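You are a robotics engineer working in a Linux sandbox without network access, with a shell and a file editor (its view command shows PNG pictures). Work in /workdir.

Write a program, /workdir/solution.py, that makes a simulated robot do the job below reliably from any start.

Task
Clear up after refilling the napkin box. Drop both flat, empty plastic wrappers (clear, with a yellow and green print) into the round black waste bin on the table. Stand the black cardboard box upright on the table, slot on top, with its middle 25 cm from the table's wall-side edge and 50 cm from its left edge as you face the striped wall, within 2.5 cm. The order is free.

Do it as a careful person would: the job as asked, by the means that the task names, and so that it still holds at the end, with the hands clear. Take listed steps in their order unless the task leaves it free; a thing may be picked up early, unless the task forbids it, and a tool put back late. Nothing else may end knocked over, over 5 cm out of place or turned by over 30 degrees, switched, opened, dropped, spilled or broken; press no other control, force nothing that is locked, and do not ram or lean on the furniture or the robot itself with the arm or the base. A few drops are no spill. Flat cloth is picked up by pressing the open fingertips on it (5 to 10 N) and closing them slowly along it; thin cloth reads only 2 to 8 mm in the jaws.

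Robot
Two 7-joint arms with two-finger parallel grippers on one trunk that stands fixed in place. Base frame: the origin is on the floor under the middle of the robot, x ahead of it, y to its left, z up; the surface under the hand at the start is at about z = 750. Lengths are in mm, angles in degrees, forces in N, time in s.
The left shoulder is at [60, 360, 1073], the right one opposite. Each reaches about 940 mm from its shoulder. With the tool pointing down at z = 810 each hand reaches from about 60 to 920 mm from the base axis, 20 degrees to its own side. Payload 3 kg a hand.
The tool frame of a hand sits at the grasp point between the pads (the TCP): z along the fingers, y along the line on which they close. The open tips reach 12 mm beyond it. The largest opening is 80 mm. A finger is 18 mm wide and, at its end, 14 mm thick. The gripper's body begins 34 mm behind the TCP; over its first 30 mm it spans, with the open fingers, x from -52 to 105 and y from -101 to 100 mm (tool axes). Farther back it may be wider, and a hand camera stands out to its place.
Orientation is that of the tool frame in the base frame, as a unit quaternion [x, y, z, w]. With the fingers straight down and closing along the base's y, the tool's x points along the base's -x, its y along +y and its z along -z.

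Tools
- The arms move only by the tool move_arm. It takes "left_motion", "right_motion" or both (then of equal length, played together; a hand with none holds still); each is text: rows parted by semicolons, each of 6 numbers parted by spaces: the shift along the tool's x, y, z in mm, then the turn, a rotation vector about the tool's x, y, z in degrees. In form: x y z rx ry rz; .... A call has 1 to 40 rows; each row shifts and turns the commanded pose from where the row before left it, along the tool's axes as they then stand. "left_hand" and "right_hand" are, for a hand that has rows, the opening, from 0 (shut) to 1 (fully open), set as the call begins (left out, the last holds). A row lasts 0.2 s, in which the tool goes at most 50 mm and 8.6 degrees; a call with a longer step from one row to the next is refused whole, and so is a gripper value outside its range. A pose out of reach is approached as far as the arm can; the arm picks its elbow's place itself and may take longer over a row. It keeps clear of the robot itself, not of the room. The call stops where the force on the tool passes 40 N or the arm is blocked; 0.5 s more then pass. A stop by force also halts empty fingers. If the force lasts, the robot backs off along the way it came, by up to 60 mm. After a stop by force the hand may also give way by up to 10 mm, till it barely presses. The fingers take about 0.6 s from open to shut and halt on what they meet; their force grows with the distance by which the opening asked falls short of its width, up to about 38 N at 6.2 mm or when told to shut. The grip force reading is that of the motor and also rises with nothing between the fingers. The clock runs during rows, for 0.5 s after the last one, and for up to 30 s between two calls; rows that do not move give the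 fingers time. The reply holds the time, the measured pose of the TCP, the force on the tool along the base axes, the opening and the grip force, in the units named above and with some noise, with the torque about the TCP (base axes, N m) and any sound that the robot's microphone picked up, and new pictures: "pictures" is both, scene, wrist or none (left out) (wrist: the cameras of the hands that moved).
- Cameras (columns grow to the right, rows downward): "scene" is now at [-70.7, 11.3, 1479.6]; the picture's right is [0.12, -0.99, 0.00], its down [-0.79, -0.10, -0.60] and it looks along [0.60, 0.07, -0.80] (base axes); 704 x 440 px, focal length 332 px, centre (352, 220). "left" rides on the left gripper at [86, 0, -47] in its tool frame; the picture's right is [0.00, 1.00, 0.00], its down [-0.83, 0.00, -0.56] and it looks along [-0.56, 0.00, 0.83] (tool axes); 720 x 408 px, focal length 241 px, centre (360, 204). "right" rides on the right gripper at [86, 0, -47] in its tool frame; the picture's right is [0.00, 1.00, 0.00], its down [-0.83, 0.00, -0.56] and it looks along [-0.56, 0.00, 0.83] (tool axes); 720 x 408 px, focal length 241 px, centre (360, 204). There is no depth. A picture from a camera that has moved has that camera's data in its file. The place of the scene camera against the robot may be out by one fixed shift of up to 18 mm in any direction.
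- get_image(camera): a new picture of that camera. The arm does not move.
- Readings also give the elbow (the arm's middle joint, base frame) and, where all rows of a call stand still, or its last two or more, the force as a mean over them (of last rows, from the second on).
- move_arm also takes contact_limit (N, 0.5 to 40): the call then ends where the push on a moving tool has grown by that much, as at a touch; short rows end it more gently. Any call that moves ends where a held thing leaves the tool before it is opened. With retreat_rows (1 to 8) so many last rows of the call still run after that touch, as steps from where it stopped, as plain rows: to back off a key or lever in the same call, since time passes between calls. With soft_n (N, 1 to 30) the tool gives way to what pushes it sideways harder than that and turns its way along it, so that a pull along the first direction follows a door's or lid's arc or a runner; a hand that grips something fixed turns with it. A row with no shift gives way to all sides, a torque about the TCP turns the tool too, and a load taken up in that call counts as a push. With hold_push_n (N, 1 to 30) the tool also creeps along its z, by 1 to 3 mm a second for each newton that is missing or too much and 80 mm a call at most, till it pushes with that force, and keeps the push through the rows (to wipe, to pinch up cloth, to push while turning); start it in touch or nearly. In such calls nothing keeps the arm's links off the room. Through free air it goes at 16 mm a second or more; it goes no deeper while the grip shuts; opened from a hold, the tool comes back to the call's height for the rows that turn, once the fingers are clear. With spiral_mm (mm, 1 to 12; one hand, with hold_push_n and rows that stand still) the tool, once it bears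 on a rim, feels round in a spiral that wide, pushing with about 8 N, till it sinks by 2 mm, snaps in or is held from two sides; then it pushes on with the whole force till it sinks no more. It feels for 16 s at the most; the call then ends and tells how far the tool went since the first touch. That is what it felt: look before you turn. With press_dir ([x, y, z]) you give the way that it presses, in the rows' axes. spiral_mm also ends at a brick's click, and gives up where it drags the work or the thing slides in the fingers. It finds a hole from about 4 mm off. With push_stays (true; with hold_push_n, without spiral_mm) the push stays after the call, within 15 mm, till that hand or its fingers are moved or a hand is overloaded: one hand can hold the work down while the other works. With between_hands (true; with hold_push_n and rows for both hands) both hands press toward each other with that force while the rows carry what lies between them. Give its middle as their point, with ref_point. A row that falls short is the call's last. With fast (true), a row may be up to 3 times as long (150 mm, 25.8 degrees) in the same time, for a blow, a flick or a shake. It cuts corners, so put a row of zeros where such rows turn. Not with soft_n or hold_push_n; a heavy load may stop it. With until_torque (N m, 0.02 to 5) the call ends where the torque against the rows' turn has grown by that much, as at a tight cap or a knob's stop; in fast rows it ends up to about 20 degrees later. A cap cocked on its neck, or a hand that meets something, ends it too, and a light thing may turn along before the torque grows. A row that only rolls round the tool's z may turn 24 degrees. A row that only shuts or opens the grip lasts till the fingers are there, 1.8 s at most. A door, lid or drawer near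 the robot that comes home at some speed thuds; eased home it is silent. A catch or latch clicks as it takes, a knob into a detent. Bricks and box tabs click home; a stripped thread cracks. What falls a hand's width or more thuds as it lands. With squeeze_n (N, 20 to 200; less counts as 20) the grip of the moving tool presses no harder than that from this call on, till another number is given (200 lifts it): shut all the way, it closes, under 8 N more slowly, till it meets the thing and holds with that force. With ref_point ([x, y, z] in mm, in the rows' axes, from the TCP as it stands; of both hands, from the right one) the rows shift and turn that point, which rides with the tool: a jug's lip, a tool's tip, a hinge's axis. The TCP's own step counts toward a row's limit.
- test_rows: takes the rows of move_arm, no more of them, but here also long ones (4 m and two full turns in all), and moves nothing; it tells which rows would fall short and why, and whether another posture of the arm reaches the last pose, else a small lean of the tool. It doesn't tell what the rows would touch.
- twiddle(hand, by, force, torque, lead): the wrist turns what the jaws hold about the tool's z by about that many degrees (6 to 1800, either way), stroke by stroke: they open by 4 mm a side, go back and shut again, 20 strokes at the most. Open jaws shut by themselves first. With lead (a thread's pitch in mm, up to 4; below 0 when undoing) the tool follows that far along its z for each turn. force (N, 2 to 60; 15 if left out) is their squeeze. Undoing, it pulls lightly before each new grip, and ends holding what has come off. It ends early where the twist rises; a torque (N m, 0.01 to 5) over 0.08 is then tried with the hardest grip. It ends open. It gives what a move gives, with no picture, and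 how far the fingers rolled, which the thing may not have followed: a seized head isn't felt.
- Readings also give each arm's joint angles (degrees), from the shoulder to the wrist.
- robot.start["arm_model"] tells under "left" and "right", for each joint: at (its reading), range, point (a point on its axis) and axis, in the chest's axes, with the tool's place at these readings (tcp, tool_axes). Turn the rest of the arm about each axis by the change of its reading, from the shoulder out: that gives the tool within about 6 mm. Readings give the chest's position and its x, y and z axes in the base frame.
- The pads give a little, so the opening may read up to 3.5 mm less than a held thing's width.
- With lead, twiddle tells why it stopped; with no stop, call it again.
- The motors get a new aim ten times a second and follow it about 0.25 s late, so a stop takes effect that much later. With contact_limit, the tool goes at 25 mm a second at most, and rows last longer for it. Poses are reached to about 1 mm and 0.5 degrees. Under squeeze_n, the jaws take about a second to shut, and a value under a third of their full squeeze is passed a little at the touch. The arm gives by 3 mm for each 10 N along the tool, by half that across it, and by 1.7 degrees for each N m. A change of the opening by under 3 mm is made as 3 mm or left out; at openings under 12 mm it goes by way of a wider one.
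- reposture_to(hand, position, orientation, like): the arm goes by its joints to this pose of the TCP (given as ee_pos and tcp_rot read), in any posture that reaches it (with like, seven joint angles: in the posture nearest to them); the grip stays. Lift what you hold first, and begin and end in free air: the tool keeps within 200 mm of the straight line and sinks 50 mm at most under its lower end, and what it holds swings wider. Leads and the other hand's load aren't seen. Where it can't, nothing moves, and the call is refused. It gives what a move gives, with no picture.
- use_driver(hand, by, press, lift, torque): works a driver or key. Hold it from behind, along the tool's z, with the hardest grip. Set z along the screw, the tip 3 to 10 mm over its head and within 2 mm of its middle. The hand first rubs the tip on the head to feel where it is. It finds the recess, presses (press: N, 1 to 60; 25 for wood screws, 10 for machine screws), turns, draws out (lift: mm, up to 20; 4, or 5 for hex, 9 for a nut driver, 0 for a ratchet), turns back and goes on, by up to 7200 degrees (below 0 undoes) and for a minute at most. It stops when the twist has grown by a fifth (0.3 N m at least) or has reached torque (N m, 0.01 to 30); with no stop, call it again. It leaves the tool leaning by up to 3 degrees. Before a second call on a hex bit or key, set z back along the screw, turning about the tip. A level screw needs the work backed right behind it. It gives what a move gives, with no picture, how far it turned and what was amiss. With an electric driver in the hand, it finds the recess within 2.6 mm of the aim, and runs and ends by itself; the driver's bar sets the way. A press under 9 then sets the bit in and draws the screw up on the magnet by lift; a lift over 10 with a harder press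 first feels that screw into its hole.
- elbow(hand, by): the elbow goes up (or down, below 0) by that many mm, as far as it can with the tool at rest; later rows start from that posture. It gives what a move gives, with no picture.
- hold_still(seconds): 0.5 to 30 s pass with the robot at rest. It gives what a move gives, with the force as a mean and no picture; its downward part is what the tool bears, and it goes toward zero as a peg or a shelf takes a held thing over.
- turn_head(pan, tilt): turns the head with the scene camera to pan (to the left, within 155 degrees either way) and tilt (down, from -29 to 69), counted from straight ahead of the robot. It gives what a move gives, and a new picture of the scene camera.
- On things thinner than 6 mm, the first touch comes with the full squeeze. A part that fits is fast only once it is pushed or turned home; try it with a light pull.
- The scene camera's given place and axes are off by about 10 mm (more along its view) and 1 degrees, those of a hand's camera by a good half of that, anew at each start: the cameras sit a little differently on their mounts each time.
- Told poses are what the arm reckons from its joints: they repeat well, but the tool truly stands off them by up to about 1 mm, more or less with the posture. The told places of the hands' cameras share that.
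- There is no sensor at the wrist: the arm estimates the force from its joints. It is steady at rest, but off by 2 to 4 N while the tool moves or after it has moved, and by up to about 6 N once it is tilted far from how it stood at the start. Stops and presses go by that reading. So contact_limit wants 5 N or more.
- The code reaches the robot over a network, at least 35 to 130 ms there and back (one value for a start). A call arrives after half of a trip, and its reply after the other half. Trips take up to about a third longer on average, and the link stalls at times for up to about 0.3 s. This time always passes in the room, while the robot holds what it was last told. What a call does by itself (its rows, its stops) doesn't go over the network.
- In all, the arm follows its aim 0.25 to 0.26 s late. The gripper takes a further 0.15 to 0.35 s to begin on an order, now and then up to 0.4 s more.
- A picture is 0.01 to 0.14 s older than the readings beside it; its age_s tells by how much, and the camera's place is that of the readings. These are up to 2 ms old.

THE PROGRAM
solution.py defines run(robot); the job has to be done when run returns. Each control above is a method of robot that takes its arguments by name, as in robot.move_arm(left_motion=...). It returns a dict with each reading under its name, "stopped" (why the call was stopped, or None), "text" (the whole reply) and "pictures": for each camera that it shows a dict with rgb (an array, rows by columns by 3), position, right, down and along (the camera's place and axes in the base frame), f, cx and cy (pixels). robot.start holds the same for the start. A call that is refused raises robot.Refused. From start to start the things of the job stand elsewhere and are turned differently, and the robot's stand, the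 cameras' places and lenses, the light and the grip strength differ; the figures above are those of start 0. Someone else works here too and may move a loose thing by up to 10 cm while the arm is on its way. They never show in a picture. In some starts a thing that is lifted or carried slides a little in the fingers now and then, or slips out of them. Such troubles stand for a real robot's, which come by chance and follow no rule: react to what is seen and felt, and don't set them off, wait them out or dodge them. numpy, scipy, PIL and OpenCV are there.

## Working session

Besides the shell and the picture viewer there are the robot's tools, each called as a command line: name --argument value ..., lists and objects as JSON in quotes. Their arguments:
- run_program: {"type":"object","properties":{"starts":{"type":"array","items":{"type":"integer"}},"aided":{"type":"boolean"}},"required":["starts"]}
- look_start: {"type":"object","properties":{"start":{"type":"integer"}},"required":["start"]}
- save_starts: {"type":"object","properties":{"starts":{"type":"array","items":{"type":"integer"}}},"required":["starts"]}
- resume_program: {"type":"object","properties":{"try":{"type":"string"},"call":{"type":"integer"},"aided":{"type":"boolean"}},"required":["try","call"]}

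Start 0 reads:
t: 0.0
left_ee_pos: [528.9, 191.4, 1244.1]
left_tcp_rot: [0.0, 1.0, 0.001, -0.001]
left_ft_force: [0.0, 0.0, 0.0]
left_wrist_torque: [0.0, 0.0, 0.0]
left_finger_gap: 80.1
left_grasp_force: 0.0
left_joint angles: [12.0, -10.9, 6.9, 105.3, 1.3, 85.7, 18.7]
left_elbow: [78.1, 346.0, 1399.0]
right_ee_pos: [594.0, -206.7, 1309.1]
right_tcp_rot: [0.0, 1.0, 0.0, 0.0]
right_ft_force: [0.0, 0.0, 0.0]
right_wrist_torque: [0.0, 0.0, 0.0]
right_finger_gap: 80.1
right_grasp_force: 0.0
right_joint angles: [9.9, 2.8, 6.3, 79.8, -0.3, 97.5, 16.2]
right_elbow: [154.1, -333.8, 1385.1]
chest position: [-0.1, 0.1, 1072.8]
chest axes: [[1.0, -0.0002, 0.0], [0.0002, 1.0, 0.0], [0.0, 0.0, 1.0]]
head pan, tilt: [6.9, 53.1]
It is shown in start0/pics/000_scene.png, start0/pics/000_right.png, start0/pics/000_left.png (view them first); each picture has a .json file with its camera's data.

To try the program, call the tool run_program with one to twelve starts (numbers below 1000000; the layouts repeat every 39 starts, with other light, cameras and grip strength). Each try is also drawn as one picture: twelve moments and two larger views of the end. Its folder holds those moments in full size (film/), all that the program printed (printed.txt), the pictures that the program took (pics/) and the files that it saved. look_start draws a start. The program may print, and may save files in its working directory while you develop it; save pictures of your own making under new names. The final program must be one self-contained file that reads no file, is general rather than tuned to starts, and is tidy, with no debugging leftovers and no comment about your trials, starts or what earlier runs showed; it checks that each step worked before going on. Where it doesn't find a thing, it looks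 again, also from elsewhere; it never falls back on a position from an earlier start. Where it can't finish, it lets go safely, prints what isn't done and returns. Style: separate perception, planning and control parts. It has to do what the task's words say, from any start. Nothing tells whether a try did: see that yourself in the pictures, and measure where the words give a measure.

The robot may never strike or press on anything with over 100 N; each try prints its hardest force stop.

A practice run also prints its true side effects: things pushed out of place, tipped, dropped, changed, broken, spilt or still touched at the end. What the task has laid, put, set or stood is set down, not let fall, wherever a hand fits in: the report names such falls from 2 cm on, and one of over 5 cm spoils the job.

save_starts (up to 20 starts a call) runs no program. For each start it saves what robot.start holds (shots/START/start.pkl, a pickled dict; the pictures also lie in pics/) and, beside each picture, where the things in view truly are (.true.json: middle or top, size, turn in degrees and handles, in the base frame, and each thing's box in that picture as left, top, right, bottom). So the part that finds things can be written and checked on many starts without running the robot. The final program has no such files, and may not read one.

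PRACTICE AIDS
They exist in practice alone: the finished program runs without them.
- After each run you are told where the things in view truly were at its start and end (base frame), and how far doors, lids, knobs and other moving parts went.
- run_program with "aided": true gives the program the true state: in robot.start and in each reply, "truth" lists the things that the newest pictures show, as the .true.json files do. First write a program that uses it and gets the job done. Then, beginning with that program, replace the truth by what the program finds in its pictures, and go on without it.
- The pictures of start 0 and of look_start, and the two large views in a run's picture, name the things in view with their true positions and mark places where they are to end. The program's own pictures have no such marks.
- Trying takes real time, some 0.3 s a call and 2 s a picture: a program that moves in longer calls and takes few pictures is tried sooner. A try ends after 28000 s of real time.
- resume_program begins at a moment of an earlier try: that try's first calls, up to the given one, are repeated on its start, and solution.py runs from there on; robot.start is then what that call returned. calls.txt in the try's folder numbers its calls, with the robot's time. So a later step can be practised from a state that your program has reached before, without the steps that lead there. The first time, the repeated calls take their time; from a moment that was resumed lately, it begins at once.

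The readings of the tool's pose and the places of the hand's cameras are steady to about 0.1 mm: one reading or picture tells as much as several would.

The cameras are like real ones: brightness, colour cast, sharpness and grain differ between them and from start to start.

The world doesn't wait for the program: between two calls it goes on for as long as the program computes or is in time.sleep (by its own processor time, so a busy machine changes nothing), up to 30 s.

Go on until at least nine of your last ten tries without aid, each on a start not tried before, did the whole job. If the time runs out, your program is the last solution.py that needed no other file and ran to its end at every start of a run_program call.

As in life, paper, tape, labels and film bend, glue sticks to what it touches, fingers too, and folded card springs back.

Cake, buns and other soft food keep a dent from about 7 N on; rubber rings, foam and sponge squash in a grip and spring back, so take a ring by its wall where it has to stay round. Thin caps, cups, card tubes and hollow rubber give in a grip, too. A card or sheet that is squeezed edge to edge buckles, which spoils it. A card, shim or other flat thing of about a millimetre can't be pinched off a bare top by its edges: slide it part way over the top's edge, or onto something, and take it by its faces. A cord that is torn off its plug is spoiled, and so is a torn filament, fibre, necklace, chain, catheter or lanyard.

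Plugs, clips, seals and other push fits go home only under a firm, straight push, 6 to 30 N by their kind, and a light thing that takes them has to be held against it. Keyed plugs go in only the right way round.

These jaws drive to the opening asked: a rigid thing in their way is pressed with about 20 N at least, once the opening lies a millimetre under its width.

```bash
cd /workdir; ls -laR . | head -50; cat start0/pics/*.json; nproc; free -g; python3 -c "import cv2, scipy, numpy, sys; print(cv2.__version__, scipy.__version__, numpy.__version__, sys.version)"; pip list 2>/dev/null
```

```text
.:
total 16
drwxr-xr-x  4 agent agent 4096 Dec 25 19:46 .
drwxr-xr-x 22 root  root  4096 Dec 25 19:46 ..
drwxr-xr-x  2 agent agent 4096 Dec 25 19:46 pics
drwxr-xr-x  3 agent agent 4096 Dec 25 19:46 start0

./pics:
total 8
drwxr-xr-x 2 agent agent 4096 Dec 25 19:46 .
drwxr-xr-x 4 agent agent 4096 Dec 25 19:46 ..

./start0:
total 12
drwxr-xr-x 3 agent agent 4096 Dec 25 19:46 .
drwxr-xr-x 4 agent agent 4096 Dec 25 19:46 ..
drwxr-xr-x 2 agent agent 4096 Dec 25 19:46 pics

./start0/pics:
total 1240
drwxr-xr-x 2 agent agent   4096 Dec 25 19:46 .
drwxr-xr-x 3 agent agent   4096 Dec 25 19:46 ..
-rw-r--r-- 1 agent agent    193 Jan  1  1970 000_left.json
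-rw-r--r-- 1 agent agent 376935 Jan  1  1970 000_left.png
-rw-r--r-- 1 agent agent    195 Jan  1  1970 000_right.json
-rw-r--r-- 1 agent agent 412388 Jan  1  1970 000_right.png
-rw-r--r-- 1 agent agent    193 Jan  1  1970 000_scene.json
-rw-r--r-- 1 agent agent 451083 Jan  1  1970 000_scene.png
{"position": [442.9, 190.5, 1291.8], "right": [-0.0005, 1.0, 0.002], "down": [0.8292, -0.0007, 0.5591], "along": [0.5591, 0.0019, -0.8292], "f": 241.1, "cx": 360.0, "cy": 204.0, "age_s": 0.078}{"position": [508.2, -207.5, 1357.6], "right": [-0.0001, 1.0, 0.0004], "down": [0.8277, -0.0001, 0.5612], "along": [0.5612, 0.0004, -0.8277], "f": 241.1, "cx": 360.0, "cy": 204.0, "age_s": 0.092}{"position": [-70.7, 11.3, 1479.6], "right": [0.1205, -0.9927, 0.0], "down": [-0.7937, -0.0963, -0.6006], "along": [0.5962, 0.0724, -0.7996], "f": 332.3, "cx": 352.0, "cy": 220.0, "age_s": 0.1}2
               total        used        free      shared  buff/cache   available
Mem:               3           0           3           0           0           3
Swap:              0           0           0
4.12.0 1.16.1 2.3.5 3.13.15 (main, Aug  5 2026, 12:25:43) [GCC 15.3.0]
```

View /workdir/start0/pics/000_scene.png

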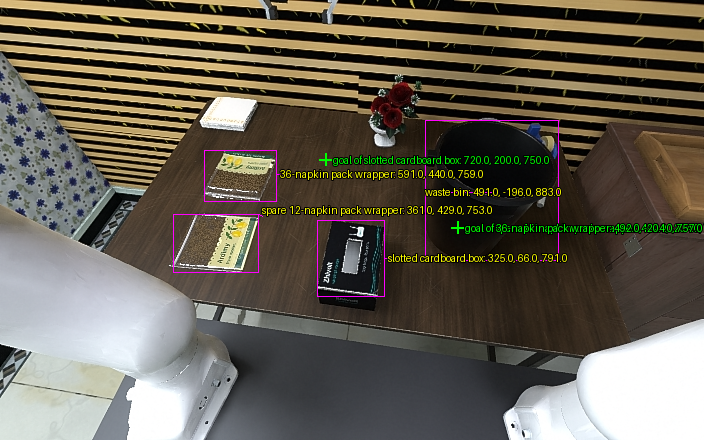

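View /workdir/start0/pics/000_right.png

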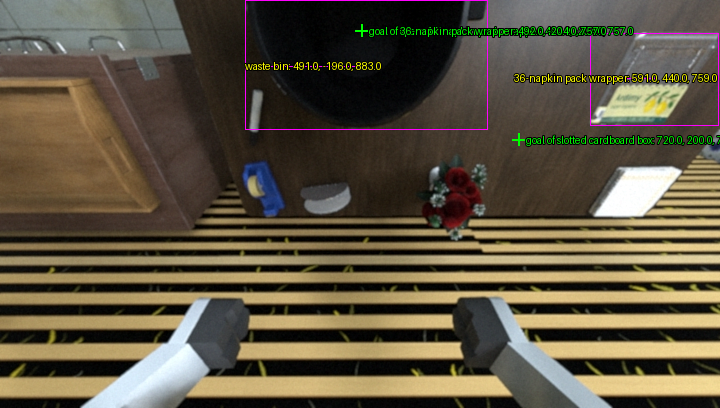

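View /workdir/start0/pics/000_left.png

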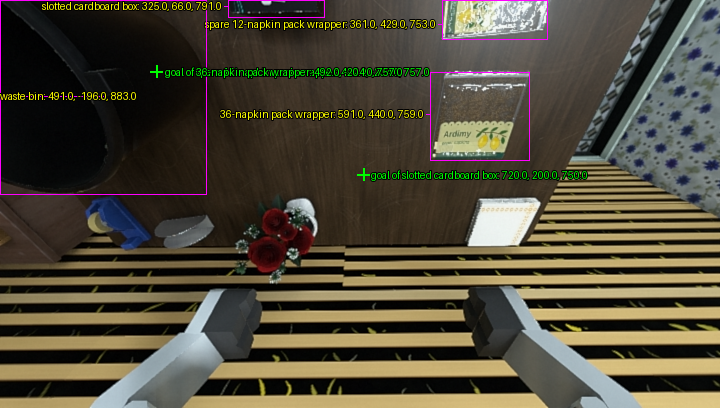

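save_starts --starts '[0,1,2,3,4,5,6,7,8,9,10,11,12,13,14,15,16,17,18,19]'

```text
shots/0: start.pkl, pics/000_scene.true.json, pics/000_right.true.json, pics/000_left.true.json
shots/1: start.pkl, pics/000_scene.true.json, pics/000_right.true.json, pics/000_left.true.json
shots/2: start.pkl, pics/000_scene.true.json, pics/000_right.true.json, pics/000_left.true.json
shots/3: start.pkl, pics/000_scene.true.json, pics/000_right.true.json, pics/000_left.true.json
shots/4: start.pkl, pics/000_scene.true.json, pics/000_right.true.json, pics/000_left.true.json
shots/5: start.pkl, pics/000_scene.true.json, pics/000_right.true.json, pics/000_left.true.json
shots/6: start.pkl, pics/000_scene.true.json, pics/000_right.true.json, pics/000_left.true.json
shots/7: start.pkl, pics/000_scene.true.json, pics/000_right.true.json, pics/000_left.true.json
shots/8: start.pkl, pics/000_scene.true.json, pics/000_right.true.json, pics/000_left.true.json
shots/9: start.pkl, pics/000_scene.true.json, pics/000_right.true.json, pics/000_left.true.json
shots/10: start.pkl, pics/000_scene.true.json, pics/000_right.true.json, pics/000_left.true.json
shots/11: start.pkl, pics/000_scene.true.json, pics/000_right.true.json, pics/000_left.true.json
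shots/12: start.pkl, pics/000_scene.true.json, pics/000_right.true.json, pics/000_left.true.json
shots/13: start.pkl, pics/000_scene.true.json, pics/000_right.true.json, pics/000_left.true.json
shots/14: start.pkl, pics/000_scene.true.json, pics/000_right.true.json, pics/000_left.true.json
shots/15: start.pkl, pics/000_scene.true.json, pics/000_right.true.json, pics/000_left.true.json
shots/16: start.pkl, pics/000_scene.true.json, pics/000_right.true.json, pics/000_left.true.json
shots/17: start.pkl, pics/000_scene.true.json, pics/000_right.true.json, pics/000_left.true.json
shots/18: start.pkl, pics/000_scene.true.json, pics/000_right.true.json, pics/000_left.true.json
shots/19: start.pkl, pics/000_scene.true.json, pics/000_right.true.json, pics/000_left.true.json
```

```bash
cd /workdir; ls -R shots/0; for f in shots/0/pics/*.true.json; do echo $f; cat $f; echo; done; python3 -c "
import pickle
s=pickle.load(open('shots/0/start.pkl','rb'))
for k,v in s.items():
    if k=='pictures':
        for c,p in v.items(): print(c,{a:(b if a!='rgb' else b.shape) for a,b in p.items()})
    else: print(k,':',v)
"
```

```text
shots/0:
pics
start.pkl

shots/0/pics:
000_left.json
000_left.png
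000_left.true.json
000_right.json
000_right.png
000_right.true.json
000_scene.json
000_scene.png
000_scene.true.json
shots/0/pics/000_left.true.json
{"time_s": 0.0, "things": [{"name": "spare 12-napkin pack wrapper", "centre": [361.0, 429.0, 753.0], "corners": [[449.0, 343.0, 754.0], [438.0, 523.0, 753.0], [273.0, 513.0, 754.0], [285.0, 333.0, 754.0]], "top_z": 760.0, "box": [442, 0, 547, 39]}, {"name": "waste bin", "centre": [491.0, -196.0, 883.0], "size": [248.0, 261.0, 267.0], "yaw": 4.0, "tilt": 0, "foot_top_z": [750.0, 1017.0], "box": [0, 0, 206, 194]}, {"name": "36-napkin pack wrapper", "centre": [591.0, 440.0, 759.0], "corners": [[682.0, 357.0, 759.0], [683.0, 522.0, 760.0], [503.0, 522.0, 756.0], [503.0, 358.0, 755.0]], "top_z": 774.0, "box": [430, 72, 529, 160]}, {"name": "slotted cardboard box", "centre": [325.0, 66.0, 791.0], "size": [178.0, 128.0, 82.0], "yaw": 0.0, "tilt": 0, "foot_top_z": [750.0, 832.0], "box": [228, 0, 324, 17]}, {"name": "table", "top": [700.0, 70.0, 750.0], "size": [1201.0, 480.0], "yaw": -90.0}]}
shots/0/pics/000_right.true.json
{"time_s": 0.0, "things": [{"name": "spare 12-napkin pack wrapper", "centre": [361.0, 429.0, 753.0], "corners": [[449.0, 343.0, 754.0], [438.0, 523.0, 753.0], [273.0, 513.0, 754.0], [285.0, 333.0, 754.0]], "top_z": 760.0}, {"name": "waste bin", "centre": [491.0, -196.0, 883.0], "size": [248.0, 261.0, 267.0], "yaw": 4.0, "tilt": 0, "foot_top_z": [750.0, 1017.0], "box": [245, 0, 487, 129]}, {"name": "36-napkin pack wrapper", "centre": [591.0, 440.0, 759.0], "corners": [[682.0, 357.0, 759.0], [683.0, 522.0, 760.0], [503.0, 522.0, 756.0], [503.0, 358.0, 755.0]], "top_z": 774.0, "box": [590, 33, 718, 125]}, {"name": "slotted cardboard box", "centre": [325.0, 66.0, 791.0], "size": [178.0, 128.0, 82.0], "yaw": 0.0, "tilt":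 0, "foot_top_z": [750.0, 832.0]}, {"name": "table", "top": [700.0, 70.0, 750.0], "size": [1201.0, 480.0], "yaw": -90.0}]}
shots/0/pics/000_scene.true.json
{"time_s": 0.0, "things": [{"name": "spare 12-napkin pack wrapper", "centre": [361.0, 429.0, 753.0], "corners": [[449.0, 343.0, 754.0], [438.0, 523.0, 753.0], [273.0, 513.0, 754.0], [285.0, 333.0, 754.0]], "top_z": 760.0, "box": [173, 214, 258, 272]}, {"name": "waste bin", "centre": [491.0, -196.0, 883.0], "size": [248.0, 261.0, 267.0], "yaw": 4.0, "tilt": 0, "foot_top_z": [750.0, 1017.0], "box": [425, 120, 558, 260]}, {"name": "36-napkin pack wrapper", "centre": [591.0, 440.0, 759.0], "corners": [[682.0, 357.0, 759.0], [683.0, 522.0, 760.0], [503.0, 522.0, 756.0], [503.0, 358.0, 755.0]], "top_z": 774.0, "box": [204, 150, 276, 201]}, {"name": "slotted cardboard box", "centre": [325.0, 66.0, 791.0], "size": [178.0, 128.0, 82.0], "yaw": 0.0, "tilt": 0, "foot_top_z": [750.0, 832.0], "box": [317, 220, 384, 296]}, {"name": "table", "top": [700.0, 70.0, 750.0], "size": [1201.0, 480.0], "yaw": -90.0}]}
stopped : None
text : t: 0.0
left_ee_pos: [528.9, 191.4, 1244.1]
left_tcp_rot: [0.0, 1.0, 0.001, -0.001]
left_ft_force: [0.0, 0.0, 0.0]
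left_wrist_torque: [0.0, 0.0, 0.0]
left_finger_gap: 80.1
left_grasp_force: 0.0
left_joint angles: [12.0, -10.9, 6.9, 105.3, 1.3, 85.7, 18.7]
left_elbow: [78.1, 346.0, 1399.0]
right_ee_pos: [594.0, -206.7, 1309.1]
right_tcp_rot: [0.0, 1.0, 0.0, 0.0]
right_ft_force: [0.0, 0.0, 0.0]
right_wrist_torque: [0.0, 0.0, 0.0]
right_finger_gap: 80.1
right_grasp_force: 0.0
right_joint angles: [9.9, 2.8, 6.3, 79.8, -0.3, 97.5, 16.2]
right_elbow: [154.1, -333.8, 1385.1]
chest position: [-0.1, 0.1, 1072.8]
chest axes: [[1.0, -0.0002, 0.0], [0.0002, 1.0, 0.0], [0.0, 0.0, 1.0]]
head pan, tilt: [6.9, 53.1]
t : 0.0
left_ee_pos : [528.9, 191.4, 1244.1]
left_tcp_rot : [0.0, 1.0, 0.001, -0.001]
left_ft_force : [0.0, 0.0, 0.0]
left_wrist_torque : [0.0, 0.0, 0.0]
left_finger_gap : 80.1
left_grasp_force : 0.0
left_joint angles : [12.0, -10.9, 6.9, 105.3, 1.3, 85.7, 18.7]
left_elbow : [78.1, 346.0, 1399.0]
right_ee_pos : [594.0, -206.7, 1309.1]
right_tcp_rot : [0.0, 1.0, 0.0, 0.0]
right_ft_force : [0.0, 0.0, 0.0]
right_wrist_torque : [0.0, 0.0, 0.0]
right_finger_gap : 80.1
right_grasp_force : 0.0
right_joint angles : [9.9, 2.8, 6.3, 79.8, -0.3, 97.5, 16.2]
right_elbow : [154.1, -333.8, 1385.1]
chest position : [-0.1, 0.1, 1072.8]
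chest axes : [[1.0, -0.0002, 0.0], [0.0002, 1.0, 0.0], [0.0, 0.0, 1.0]]
head pan, tilt : [6.9, 53.1]
scene {'position': array([ -70.7,   11.3, 1479.6]), 'right': array([ 0.1205, -0.9927,  0.    ]), 'down': array([-0.7937, -0.0963, -0.6006]), 'along': array([ 0.5962,  0.0724, -0.7996]), 'f': 332.3, 'cx': 352.0, 'cy': 220.0, 'age_s': 0.1, 'rgb': (440, 704, 3)}
right {'position': array([ 508.2, -207.5, 1357.6]), 'right': array([-1.e-04,  1.e+00,  4.e-04]), 'down': array([ 8.277e-01, -1.000e-04,  5.612e-01]), 'along': array([ 5.612e-01,  4.000e-04, -8.277e-01]), 'f': 241.1, 'cx': 360.0, 'cy': 204.0, 'age_s': 0.092, 'rgb': (408, 720, 3)}
left {'position': array([ 442.9,  190.5, 1291.8]), 'right': array([-5.e-04,  1.e+00,  2.e-03]), 'down': array([ 8.292e-01, -7.000e-04,  5.591e-01]), 'along': array([ 0.5591,  0.0019, -0.8292]), 'f': 241.1, 'cx': 360.0, 'cy': 204.0, 'age_s': 0.078, 'rgb': (408, 720, 3)}
arm_model : {'left': {'at': [12.0, -10.92, 6.91, 105.29, 1.27, 85.71, 18.7], 'range': [[-164.0, 164.0], [-99.0, 99.0], [-164.0, 164.0], [6.0, 174.0], [-164.0, 164.0], [-33.0, 179.0], [-209.0, 119.0]], 'point': [[60.0, 360.0, 0.0], [60.0, 360.0, 0.0], [1.5, 372.4, 310.3], [78.1, 346.0, 325.8], [446.2, 219.5, 378.2], [446.2, 219.5, 378.2], [529.3, 191.5, 271.0]], 'axis': [[0.0, 0.0, -1.0], [0.2079, 0.9782, 0.0], [0.1853, -0.0394, -0.9819], [0.322, 0.9465, 0.0228], [-0.9444, 0.3195, 0.0776], [0.3205, 0.9473, 0.0007], [0.0024, -0.0016, 1.0]], 'slides': [False, False, False, False, False, False, False], 'tcp': [529.0, 191.6, 171.0], 'tool_axes': [[-1.0, -0.0002, 0.0024], [-0.0002, 1.0, 0.0016], [-0.0024, 0.0016, -1.0]]}, 'right': {'at': [9.94, 2.79, 6.34, 79.76, -0.31, 97.49, 16.24], 'range': [[-164.0, 164.0], [-99.0, 99.0], [-164.0, 164.0], [6.0, 174.0], [-164.0, 164.0], [-33.0, 179.0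], [-209.0, 119.0]], 'point': [[60.0, -360.0, 0.0], [60.0, -360.0, 0.0], [75.1, -357.3, 315.6], [154.2, -334.2, 311.6], [509.6, -231.2, 443.4], [509.6, -231.2, 443.4], [594.1, -206.6, 336.4]], 'axis': [[0.0, 0.0, 1.0], [-0.1726, 0.985, 0.0], [0.0479, 0.0084, 0.9988], [-0.2802, 0.9599, 0.0054], [0.952, 0.2772, 0.1301], [-0.2796, 0.9601, -0.0001], [-0.0002, -0.0001, -1.0]], 'slides': [False, False, False, False, False, False, False], 'tcp': [594.1, -206.6, 236.4], 'tool_axes': [[-1.0, 0.0002, 0.0002], [0.0002, 1.0, -0.0001], [-0.0002, -0.0001, -1.0]]}}
```

```bash
cd /workdir; mkdir -p dev view; cat > dev/sheet.py <<'E'
import sys, cv2, numpy as np
def sheet(files, out, cols=2, scale=1.0, labels=None):
    ims=[]
    for i,f in enumerate(files):
        im=cv2.imread(f) if isinstance(f,str) else f.copy()
        if scale!=1: im=cv2.resize(im,None,fx=scale,fy=scale,interpolation=cv2.INTER_AREA if scale<1 else cv2.INTER_CUBIC)
        lab=labels[i] if labels else (f if isinstance(f,str) else '')
        cv2.putText(im,str(lab)[-40:],(5,15),0,0.5,(0,255,255),1)
        ims.append(im)
    h=max(i.shape[0] for i in ims); w=max(i.shape[1] for i in ims)
    rows=(len(ims)+cols-1)//cols
    S=np.zeros((rows*h,cols*w,3),np.uint8)
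    for i,im in enumerate(ims):
        r,c=divmod(i,cols); S[r*h:r*h+im.shape[0],c*w:c*w+im.shape[1]]=im
    cv2.imwrite(out,S)
if __name__=='__main__':
    sheet(sys.argv[4:],sys.argv[1],int(sys.argv[2]),float(sys.argv[3]))
E
python3 dev/sheet.py view/a.png 3 0.9 shots/{0,1,2,3,4,5,6,7,8}/pics/000_scene.png
python3 dev/sheet.py view/b.png 3 0.9 shots/{9,10,11,12,13,14,15,16,17,18,19}/pics/000_scene.png
python3 - <<'E'
import json,pickle
for s in range(20):
    t=json.load(open(f'shots/{s}/pics/000_scene.true.json'))['things']
    st=pickle.load(open(f'shots/{s}/start.pkl','rb'))
    print(s, st['head pan, tilt'], st['left_ee_pos'], st['right_ee_pos'], st['chest position'], st['pictures']['scene']['f'], st['pictures']['left']['f'])
    for x in sorted(t,key=lambda x:x['name']):
        print('    ',{k:v for k,v in x.items() if k not in('box','corners')})
E
```

```text
0 [6.9, 53.1] [528.9, 191.4, 1244.1] [594.0, -206.7, 1309.1] [-0.1, 0.1, 1072.8] 332.3 241.1
     {'name': '36-napkin pack wrapper', 'centre': [591.0, 440.0, 759.0], 'top_z': 774.0}
     {'name': 'slotted cardboard box', 'centre': [325.0, 66.0, 791.0], 'size': [178.0, 128.0, 82.0], 'yaw': 0.0, 'tilt': 0, 'foot_top_z': [750.0, 832.0]}
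     {'name': 'spare 12-napkin pack wrapper', 'centre': [361.0, 429.0, 753.0], 'top_z': 760.0}
     {'name': 'table', 'top': [700.0, 70.0, 750.0], 'size': [1201.0, 480.0], 'yaw': -90.0}
     {'name': 'waste bin', 'centre': [491.0, -196.0, 883.0], 'size': [248.0, 261.0, 267.0], 'yaw': 4.0, 'tilt': 0, 'foot_top_z': [750.0, 1017.0]}
1 [6.4, 45.5] [511.2, 200.9, 1259.3] [566.0, -223.0, 1327.0] [-0.0, -0.1, 1072.9] 326.1 241.1
     {'name': '36-napkin pack wrapper', 'centre': [641.0, 440.0, 759.0], 'top_z': 774.0}
     {'name': 'slotted cardboard box', 'centre': [540.0, 58.0, 791.0], 'size': [178.0, 128.0, 82.0], 'yaw': 0.0, 'tilt': 0, 'foot_top_z': [750.0, 832.0]}
     {'name': 'spare 12-napkin pack wrapper', 'centre': [411.0, 429.0, 753.0], 'top_z': 760.0}
     {'name': 'table', 'top': [750.0, 71.0, 750.0], 'size': [1201.0, 480.0], 'yaw': -90.0}
     {'name': 'waste bin', 'centre': [496.0, -213.0, 883.0], 'size': [248.0, 261.0, 267.0], 'yaw': 92.0, 'tilt': 0, 'foot_top_z': [750.0, 1017.0]}
2 [0.4, 47.3] [440.7, 203.1, 1327.4] [512.3, -198.6, 1279.0] [-0.1, -0.1, 1073.0] 345.0 241.1
     {'name': '36-napkin pack wrapper', 'centre': [591.0, 390.0, 759.0], 'top_z': 774.0}
     {'name': 'slotted cardboard box', 'centre': [382.0, 59.0, 791.0], 'size': [178.0, 128.0, 82.0], 'yaw': 0.0, 'tilt': 0, 'foot_top_z': [750.0, 832.0]}
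     {'name': 'spare 12-napkin pack wrapper', 'centre': [361.0, 379.0, 753.0], 'top_z': 760.0}
     {'name': 'table', 'top': [700.0, 20.0, 750.0], 'size': [1201.0, 480.0], 'yaw': -90.0}
     {'name': 'waste bin', 'centre': [446.0, -225.0, 883.0], 'size': [248.0, 261.0, 267.0], 'yaw': 123.0, 'tilt': 0, 'foot_top_z': [750.0, 1017.0]}
3 [6.9, 44.5] [561.8, 224.1, 1255.8] [496.2, -138.0, 1261.2] [0.1, -0.0, 1072.9] 293.9 241.1
     {'name': '36-napkin pack wrapper', 'centre': [591.0, 490.0, 759.0], 'top_z': 774.0}
     {'name': 'artificial rose bunch', 'centre': [756.0, 56.0, 879.0], 'size': [152.0, 176.0, 200.0], 'yaw': -90.0, 'tilt': 2, 'foot_top_z': [775.0, 983.0]}
     {'name': 'slotted cardboard box', 'centre': [560.0, 219.0, 791.0], 'size': [178.0, 128.0, 82.0], 'yaw': 0.0, 'tilt': 0, 'foot_top_z': [750.0, 832.0]}
     {'name': 'spare 12-napkin pack wrapper', 'centre': [361.0, 479.0, 753.0], 'top_z': 760.0}
     {'name': 'table', 'top': [700.0, 121.0, 750.0], 'size': [1201.0, 480.0], 'yaw': -90.0}
     {'name': 'tuck tab', 'centre': [478.0, 219.0, 829.0], 'moves': 'turns', 'axis': [0.0, -1.0, 0.0], 'pivot': [471.0, 219.0, 829.0], 'now': 3.1, 'shut_open': [0.0, 80.0]}
     {'name': 'waste bin', 'centre': [479.0, -210.0, 883.0], 'size': [248.0, 261.0, 267.0], 'yaw': 86.0, 'tilt': 0, 'foot_top_z': [750.0, 1017.0]}
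4 [0.5, 40.2] [598.6, 195.0, 1251.0] [610.8, -308.4, 1298.2] [0.2, 0.1, 1073.0] 277.9 241.1
     {'name': '36-napkin pack wrapper', 'centre': [591.0, 390.0, 759.0], 'top_z': 774.0}
     {'name': 'slotted cardboard box', 'centre': [367.0, 127.0, 791.0], 'size': [178.0, 128.0, 82.0], 'yaw': 0.0, 'tilt': 0, 'foot_top_z': [750.0, 832.0]}
     {'name': 'spare 12-napkin pack wrapper', 'centre': [361.0, 379.0, 753.0], 'top_z': 760.0}
     {'name': 'table', 'top': [700.0, 20.0, 750.0], 'size': [1201.0, 480.0], 'yaw': -90.0}
     {'name': 'waste bin', 'centre': [552.0, -215.0, 883.0], 'size': [248.0, 261.0, 267.0], 'yaw': -38.0, 'tilt': 0, 'foot_top_z': [750.0, 1017.0]}
5 [10.6, 52.3] [586.8, 244.6, 1321.2] [563.3, -258.4, 1316.3] [0.2, -0.0, 1072.9] 267.5 241.1
     {'name': '36-napkin pack wrapper', 'centre': [591.0, 440.0, 759.0], 'top_z': 774.0}
     {'name': 'slotted cardboard box', 'centre': [308.0, -58.0, 791.0], 'size': [178.0, 128.0, 82.0], 'yaw': 0.0, 'tilt': 0, 'foot_top_z': [750.0, 832.0]}
     {'name': 'spare 12-napkin pack wrapper', 'centre': [361.0, 429.0, 753.0], 'top_z': 760.0}
     {'name': 'table', 'top': [700.0, 71.0, 750.0], 'size': [1201.0, 480.0], 'yaw': -90.0}
     {'name': 'waste bin', 'centre': [508.0, -261.0, 883.0], 'size': [248.0, 261.0, 267.0], 'yaw': -90.0, 'tilt': 0, 'foot_top_z': [750.0, 1017.0]}
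6 [10.7, 54.0] [468.3, 321.1, 1258.9] [571.4, -194.5, 1229.5] [-0.2, -0.1, 1072.9] 363.0 241.1
     {'name': '36-napkin pack wrapper', 'centre': [591.0, 490.0, 759.0], 'top_z': 774.0}
     {'name': 'slotted cardboard box', 'centre': [427.0, 107.0, 791.0], 'size': [178.0, 128.0, 82.0], 'yaw': 0.0, 'tilt': 0, 'foot_top_z': [750.0, 832.0]}
     {'name': 'spare 12-napkin pack wrapper', 'centre': [361.0, 479.0, 753.0], 'top_z': 760.0}
     {'name': 'table', 'top': [700.0, 120.0, 750.0], 'size': [1201.0, 480.0], 'yaw': -90.0}
     {'name': 'waste bin', 'centre': [454.0, -130.0, 883.0], 'size': [248.0, 261.0, 267.0], 'yaw': 171.0, 'tilt': 0, 'foot_top_z': [750.0, 1017.0]}
7 [10.3, 47.4] [613.5, 309.7, 1263.5] [571.1, -209.3, 1319.3] [-0.1, -0.1, 1072.9] 285.0 241.1
     {'name': '36-napkin pack wrapper', 'centre': [591.0, 440.0, 759.0], 'top_z': 774.0}
     {'name': 'slotted cardboard box', 'centre': [413.0, 146.0, 791.0], 'size': [178.0, 128.0, 82.0], 'yaw': 0.0, 'tilt': 0, 'foot_top_z': [750.0, 832.0]}
     {'name': 'spare 12-napkin pack wrapper', 'centre': [361.0, 429.0, 753.0], 'top_z': 760.0}
     {'name': 'table', 'top': [700.0, 70.0, 750.0], 'size': [1201.0, 480.0], 'yaw': -90.0}
     {'name': 'waste bin', 'centre': [370.0, -220.0, 883.0], 'size': [248.0, 261.0, 267.0], 'yaw': -90.0, 'tilt': 0, 'foot_top_z': [750.0, 1017.0]}
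8 [0.6, 50.3] [640.1, 260.3, 1229.3] [578.3, -237.9, 1276.2] [0.0, 0.1, 1073.0] 309.1 241.1
     {'name': '36-napkin pack wrapper', 'centre': [591.0, 390.0, 759.0], 'top_z': 774.0}
     {'name': 'slotted cardboard box', 'centre': [306.0, 197.0, 791.0], 'size': [178.0, 128.0, 82.0], 'yaw': 0.0, 'tilt': 0, 'foot_top_z': [750.0, 832.0]}
     {'name': 'spare 12-napkin pack wrapper', 'centre': [361.0, 379.0, 753.0], 'top_z': 760.0}
     {'name': 'table', 'top': [700.0, 20.0, 750.0], 'size': [1201.0, 480.0], 'yaw': -90.0}
     {'name': 'waste bin', 'centre': [595.0, -230.0, 883.0], 'size': [248.0, 261.0, 267.0], 'yaw': 43.0, 'tilt': 0, 'foot_top_z': [750.0, 1017.0]}
9 [6.0, 47.8] [509.5, 206.7, 1323.3] [638.5, -187.2, 1242.7] [-0.2, -0.0, 1073.0] 365.1 241.1
     {'name': '36-napkin pack wrapper', 'centre': [641.0, 490.0, 759.0], 'top_z': 774.0}
     {'name': 'slotted cardboard box', 'centre': [709.0, 49.0, 791.0], 'size': [178.0, 128.0, 82.0], 'yaw': 0.0, 'tilt': 0, 'foot_top_z': [750.0, 832.0]}
     {'name': 'spare 12-napkin pack wrapper', 'centre': [411.0, 479.0, 753.0], 'top_z': 760.0}
     {'name': 'table', 'top': [750.0, 120.0, 750.0], 'size': [1201.0, 480.0], 'yaw': -90.0}
     {'name': 'waste bin', 'centre': [667.0, -192.0, 883.0], 'size': [248.0, 261.0, 267.0], 'yaw': -73.0, 'tilt': 0, 'foot_top_z': [750.0, 1017.0]}
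10 [3.7, 56.2] [484.3, 180.8, 1304.8] [433.9, -215.8, 1335.2] [-0.0, -0.1, 1073.0] 306.5 241.1
     {'name': '36-napkin pack wrapper', 'centre': [591.0, 440.0, 759.0], 'top_z': 774.0}
     {'name': 'slotted cardboard box', 'centre': [420.0, 35.0, 791.0], 'size': [178.0, 128.0, 82.0], 'yaw': 0.0, 'tilt': 0, 'foot_top_z': [750.0, 832.0]}
     {'name': 'spare 12-napkin pack wrapper', 'centre': [361.0, 429.0, 753.0], 'top_z': 760.0}
     {'name': 'table', 'top': [700.0, 70.0, 750.0], 'size': [1201.0, 480.0], 'yaw': -90.0}
     {'name': 'waste bin', 'centre': [461.0, -224.0, 883.0], 'size': [248.0, 261.0, 267.0], 'yaw': -91.0, 'tilt': 0, 'foot_top_z': [750.0, 1017.0]}
11 [0.3, 51.0] [540.2, 214.3, 1303.0] [562.8, -178.7, 1243.9] [0.1, -0.0, 1073.0] 325.3 241.1
     {'name': '36-napkin pack wrapper', 'centre': [591.0, 440.0, 759.0], 'top_z': 774.0}
     {'name': 'artificial rose bunch', 'centre': [752.0, 5.0, 879.0], 'size': [152.0, 176.0, 200.0], 'yaw': -90.0, 'tilt': 2, 'foot_top_z': [775.0, 983.0]}
     {'name': 'slotted cardboard box', 'centre': [501.0, 15.0, 791.0], 'size': [178.0, 128.0, 82.0], 'yaw': 0.0, 'tilt': 0, 'foot_top_z': [750.0, 832.0]}
     {'name': 'spare 12-napkin pack wrapper', 'centre': [361.0, 429.0, 753.0], 'top_z': 760.0}
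     {'name': 'table', 'top': [700.0, 70.0, 750.0], 'size': [1201.0, 480.0], 'yaw': -90.0}
     {'name': 'waste bin', 'centre': [464.0, -210.0, 883.0], 'size': [248.0, 261.0, 267.0], 'yaw': 173.0, 'tilt': 0, 'foot_top_z': [750.0, 1017.0]}
12 [-2.1, 46.3] [514.0, 196.1, 1254.0] [517.7, -241.2, 1229.3] [0.0, -0.0, 1073.1] 310.6 241.1
     {'name': '36-napkin pack wrapper', 'centre': [641.0, 440.0, 759.0], 'top_z': 774.0}
     {'name': 'slotted cardboard box', 'centre': [598.0, 141.0, 791.0], 'size': [178.0, 128.0, 82.0], 'yaw': 0.0, 'tilt': 0, 'foot_top_z': [750.0, 832.0]}
     {'name': 'spare 12-napkin pack wrapper', 'centre': [411.0, 429.0, 753.0], 'top_z': 760.0}
     {'name': 'table', 'top': [750.0, 70.0, 750.0], 'size': [1201.0, 480.0], 'yaw': -90.0}
     {'name': 'waste bin', 'centre': [568.0, -223.0, 883.0], 'size': [248.0, 261.0, 267.0], 'yaw': 155.0, 'tilt': 0, 'foot_top_z': [750.0, 1017.0]}
13 [-2.5, 48.1] [603.9, 176.1, 1236.0] [475.1, -213.9, 1292.9] [0.0, -0.1, 1072.9] 345.3 241.1
     {'name': '36-napkin pack wrapper', 'centre': [591.0, 390.0, 759.0], 'top_z': 774.0}
     {'name': 'artificial rose bunch', 'centre': [699.0, -45.0, 879.0], 'size': [152.0, 176.0, 200.0], 'yaw': -90.0, 'tilt': 2, 'foot_top_z': [775.0, 983.0]}
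     {'name': 'slotted cardboard box', 'centre': [323.0, 24.0, 791.0], 'size': [178.0, 128.0, 82.0], 'yaw': 0.0, 'tilt': 0, 'foot_top_z': [750.0, 832.0]}
     {'name': 'spare 12-napkin pack wrapper', 'centre': [361.0, 379.0, 753.0], 'top_z': 760.0}
     {'name': 'table', 'top': [700.0, 20.0, 750.0], 'size': [1201.0, 480.0], 'yaw': -90.0}
     {'name': 'waste bin', 'centre': [351.0, -270.0, 883.0], 'size': [248.0, 261.0, 267.0], 'yaw': -90.0, 'tilt': 0, 'foot_top_z': [750.0, 1017.0]}
14 [4.8, 40.8] [538.5, 327.1, 1299.9] [466.4, -133.7, 1263.9] [0.1, -0.1, 1073.0] 307.8 241.1
     {'name': '36-napkin pack wrapper', 'centre': [591.0, 490.0, 759.0], 'top_z': 774.0}
     {'name': 'slotted cardboard box', 'centre': [497.0, 282.0, 791.0], 'size': [178.0, 128.0, 82.0], 'yaw': 0.0, 'tilt': 0, 'foot_top_z': [750.0, 832.0]}
     {'name': 'spare 12-napkin pack wrapper', 'centre': [361.0, 479.0, 753.0], 'top_z': 760.0}
     {'name': 'table', 'top': [700.0, 121.0, 750.0], 'size': [1201.0, 480.0], 'yaw': -90.0}
     {'name': 'waste bin', 'centre': [509.0, -54.0, 883.0], 'size': [248.0, 261.0, 267.0], 'yaw': -160.0, 'tilt': 0, 'foot_top_z': [750.0, 1017.0]}
15 [0.3, 51.5] [512.8, 290.3, 1306.7] [608.9, -270.7, 1244.5] [0.1, 0.0, 1073.0] 349.3 241.1
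     {'name': '36-napkin pack wrapper', 'centre': [591.0, 490.0, 759.0], 'top_z': 774.0}
     {'name': 'slotted cardboard box', 'centre': [266.0, 126.0, 791.0], 'size': [178.0, 128.0, 82.0], 'yaw': 0.0, 'tilt': 0, 'foot_top_z': [750.0, 832.0]}
     {'name': 'spare 12-napkin pack wrapper', 'centre': [361.0, 479.0, 753.0], 'top_z': 760.0}
     {'name': 'table', 'top': [700.0, 121.0, 750.0], 'size': [1201.0, 480.0], 'yaw': -90.0}
     {'name': 'waste bin', 'centre': [343.0, -170.0, 883.0], 'size': [248.0, 261.0, 267.0], 'yaw': -90.0, 'tilt': 0, 'foot_top_z': [750.0, 1017.0]}
16 [11.9, 58.3] [504.8, 279.0, 1302.4] [518.8, -227.1, 1325.0] [-0.0, 0.1, 1073.0] 271.8 241.1
     {'name': '36-napkin pack wrapper', 'centre': [591.0, 490.0, 759.0], 'top_z': 774.0}
     {'name': 'slotted cardboard box', 'centre': [377.0, 32.0, 791.0], 'size': [178.0, 128.0, 82.0], 'yaw': 0.0, 'tilt': 0, 'foot_top_z': [750.0, 832.0]}
     {'name': 'spare 12-napkin pack wrapper', 'centre': [361.0, 479.0, 753.0], 'top_z': 760.0}
     {'name': 'table', 'top': [700.0, 120.0, 750.0], 'size': [1201.0, 480.0], 'yaw': -90.0}
     {'name': 'waste bin', 'centre': [364.0, -170.0, 883.0], 'size': [248.0, 261.0, 267.0], 'yaw': -90.0, 'tilt': 0, 'foot_top_z': [750.0, 1017.0]}
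17 [8.3, 43.9] [450.3, 180.9, 1327.6] [500.6, -219.4, 1255.0] [0.0, -0.1, 1073.0] 312.0 241.1
     {'name': '36-napkin pack wrapper', 'centre': [591.0, 440.0, 759.0], 'top_z': 774.0}
     {'name': 'slotted cardboard box', 'centre': [334.0, 232.0, 791.0], 'size': [178.0, 128.0, 82.0], 'yaw': 0.0, 'tilt': 0, 'foot_top_z': [750.0, 832.0]}
     {'name': 'spare 12-napkin pack wrapper', 'centre': [361.0, 429.0, 753.0], 'top_z': 760.0}
     {'name': 'table', 'top': [700.0, 71.0, 750.0], 'size': [1201.0, 480.0], 'yaw': -90.0}
     {'name': 'waste bin', 'centre': [465.0, -123.0, 883.0], 'size': [248.0, 261.0, 267.0], 'yaw': -27.0, 'tilt': 0, 'foot_top_z': [750.0, 1017.0]}
18 [7.6, 40.3] [573.4, 280.7, 1245.6] [515.5, -253.3, 1311.0] [0.0, -0.0, 1072.9] 316.1 241.1
     {'name': '36-napkin pack wrapper', 'centre': [641.0, 490.0, 759.0], 'top_z': 774.0}
     {'name': 'slotted cardboard box', 'centre': [433.0, 216.0, 791.0], 'size': [178.0, 128.0, 82.0], 'yaw': 0.0, 'tilt': 0, 'foot_top_z': [750.0, 832.0]}
     {'name': 'spare 12-napkin pack wrapper', 'centre': [411.0, 479.0, 753.0], 'top_z': 760.0}
     {'name': 'table', 'top': [750.0, 120.0, 750.0], 'size': [1201.0, 480.0], 'yaw': -90.0}
     {'name': 'waste bin', 'centre': [531.0, -203.0, 883.0], 'size': [248.0, 261.0, 267.0], 'yaw': -77.0, 'tilt': 0, 'foot_top_z': [750.0, 1017.0]}
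19 [5.7, 43.2] [537.4, 253.9, 1262.5] [519.7, -137.2, 1310.9] [0.1, 0.1, 1072.9] 313.2 241.1
     {'name': '36-napkin pack wrapper', 'centre': [591.0, 490.0, 759.0], 'top_z': 774.0}
     {'name': 'artificial rose bunch', 'centre': [727.0, 55.0, 879.0], 'size': [152.0, 176.0, 200.0], 'yaw': -90.0, 'tilt': 2, 'foot_top_z': [775.0, 983.0]}
     {'name': 'slotted cardboard box', 'centre': [515.0, 274.0, 791.0], 'size': [178.0, 128.0, 82.0], 'yaw': 0.0, 'tilt': 0, 'foot_top_z': [750.0, 832.0]}
     {'name': 'spare 12-napkin pack wrapper', 'centre': [361.0, 479.0, 753.0], 'top_z': 760.0}
     {'name': 'table', 'top': [700.0, 120.0, 750.0], 'size': [1201.0, 480.0], 'yaw': -90.0}
     {'name': 'tuck tab', 'centre': [433.0, 274.0, 829.0], 'moves': 'turns', 'axis': [0.0, -1.0, 0.0], 'pivot': [426.0, 274.0, 829.0], 'now': 3.1, 'shut_open': [0.0, 80.0]}
     {'name': 'waste bin', 'centre': [457.0, -197.0, 883.0], 'size': [248.0, 261.0, 267.0], 'yaw': -79.0, 'tilt': 0, 'foot_top_z': [750.0, 1017.0]}
```

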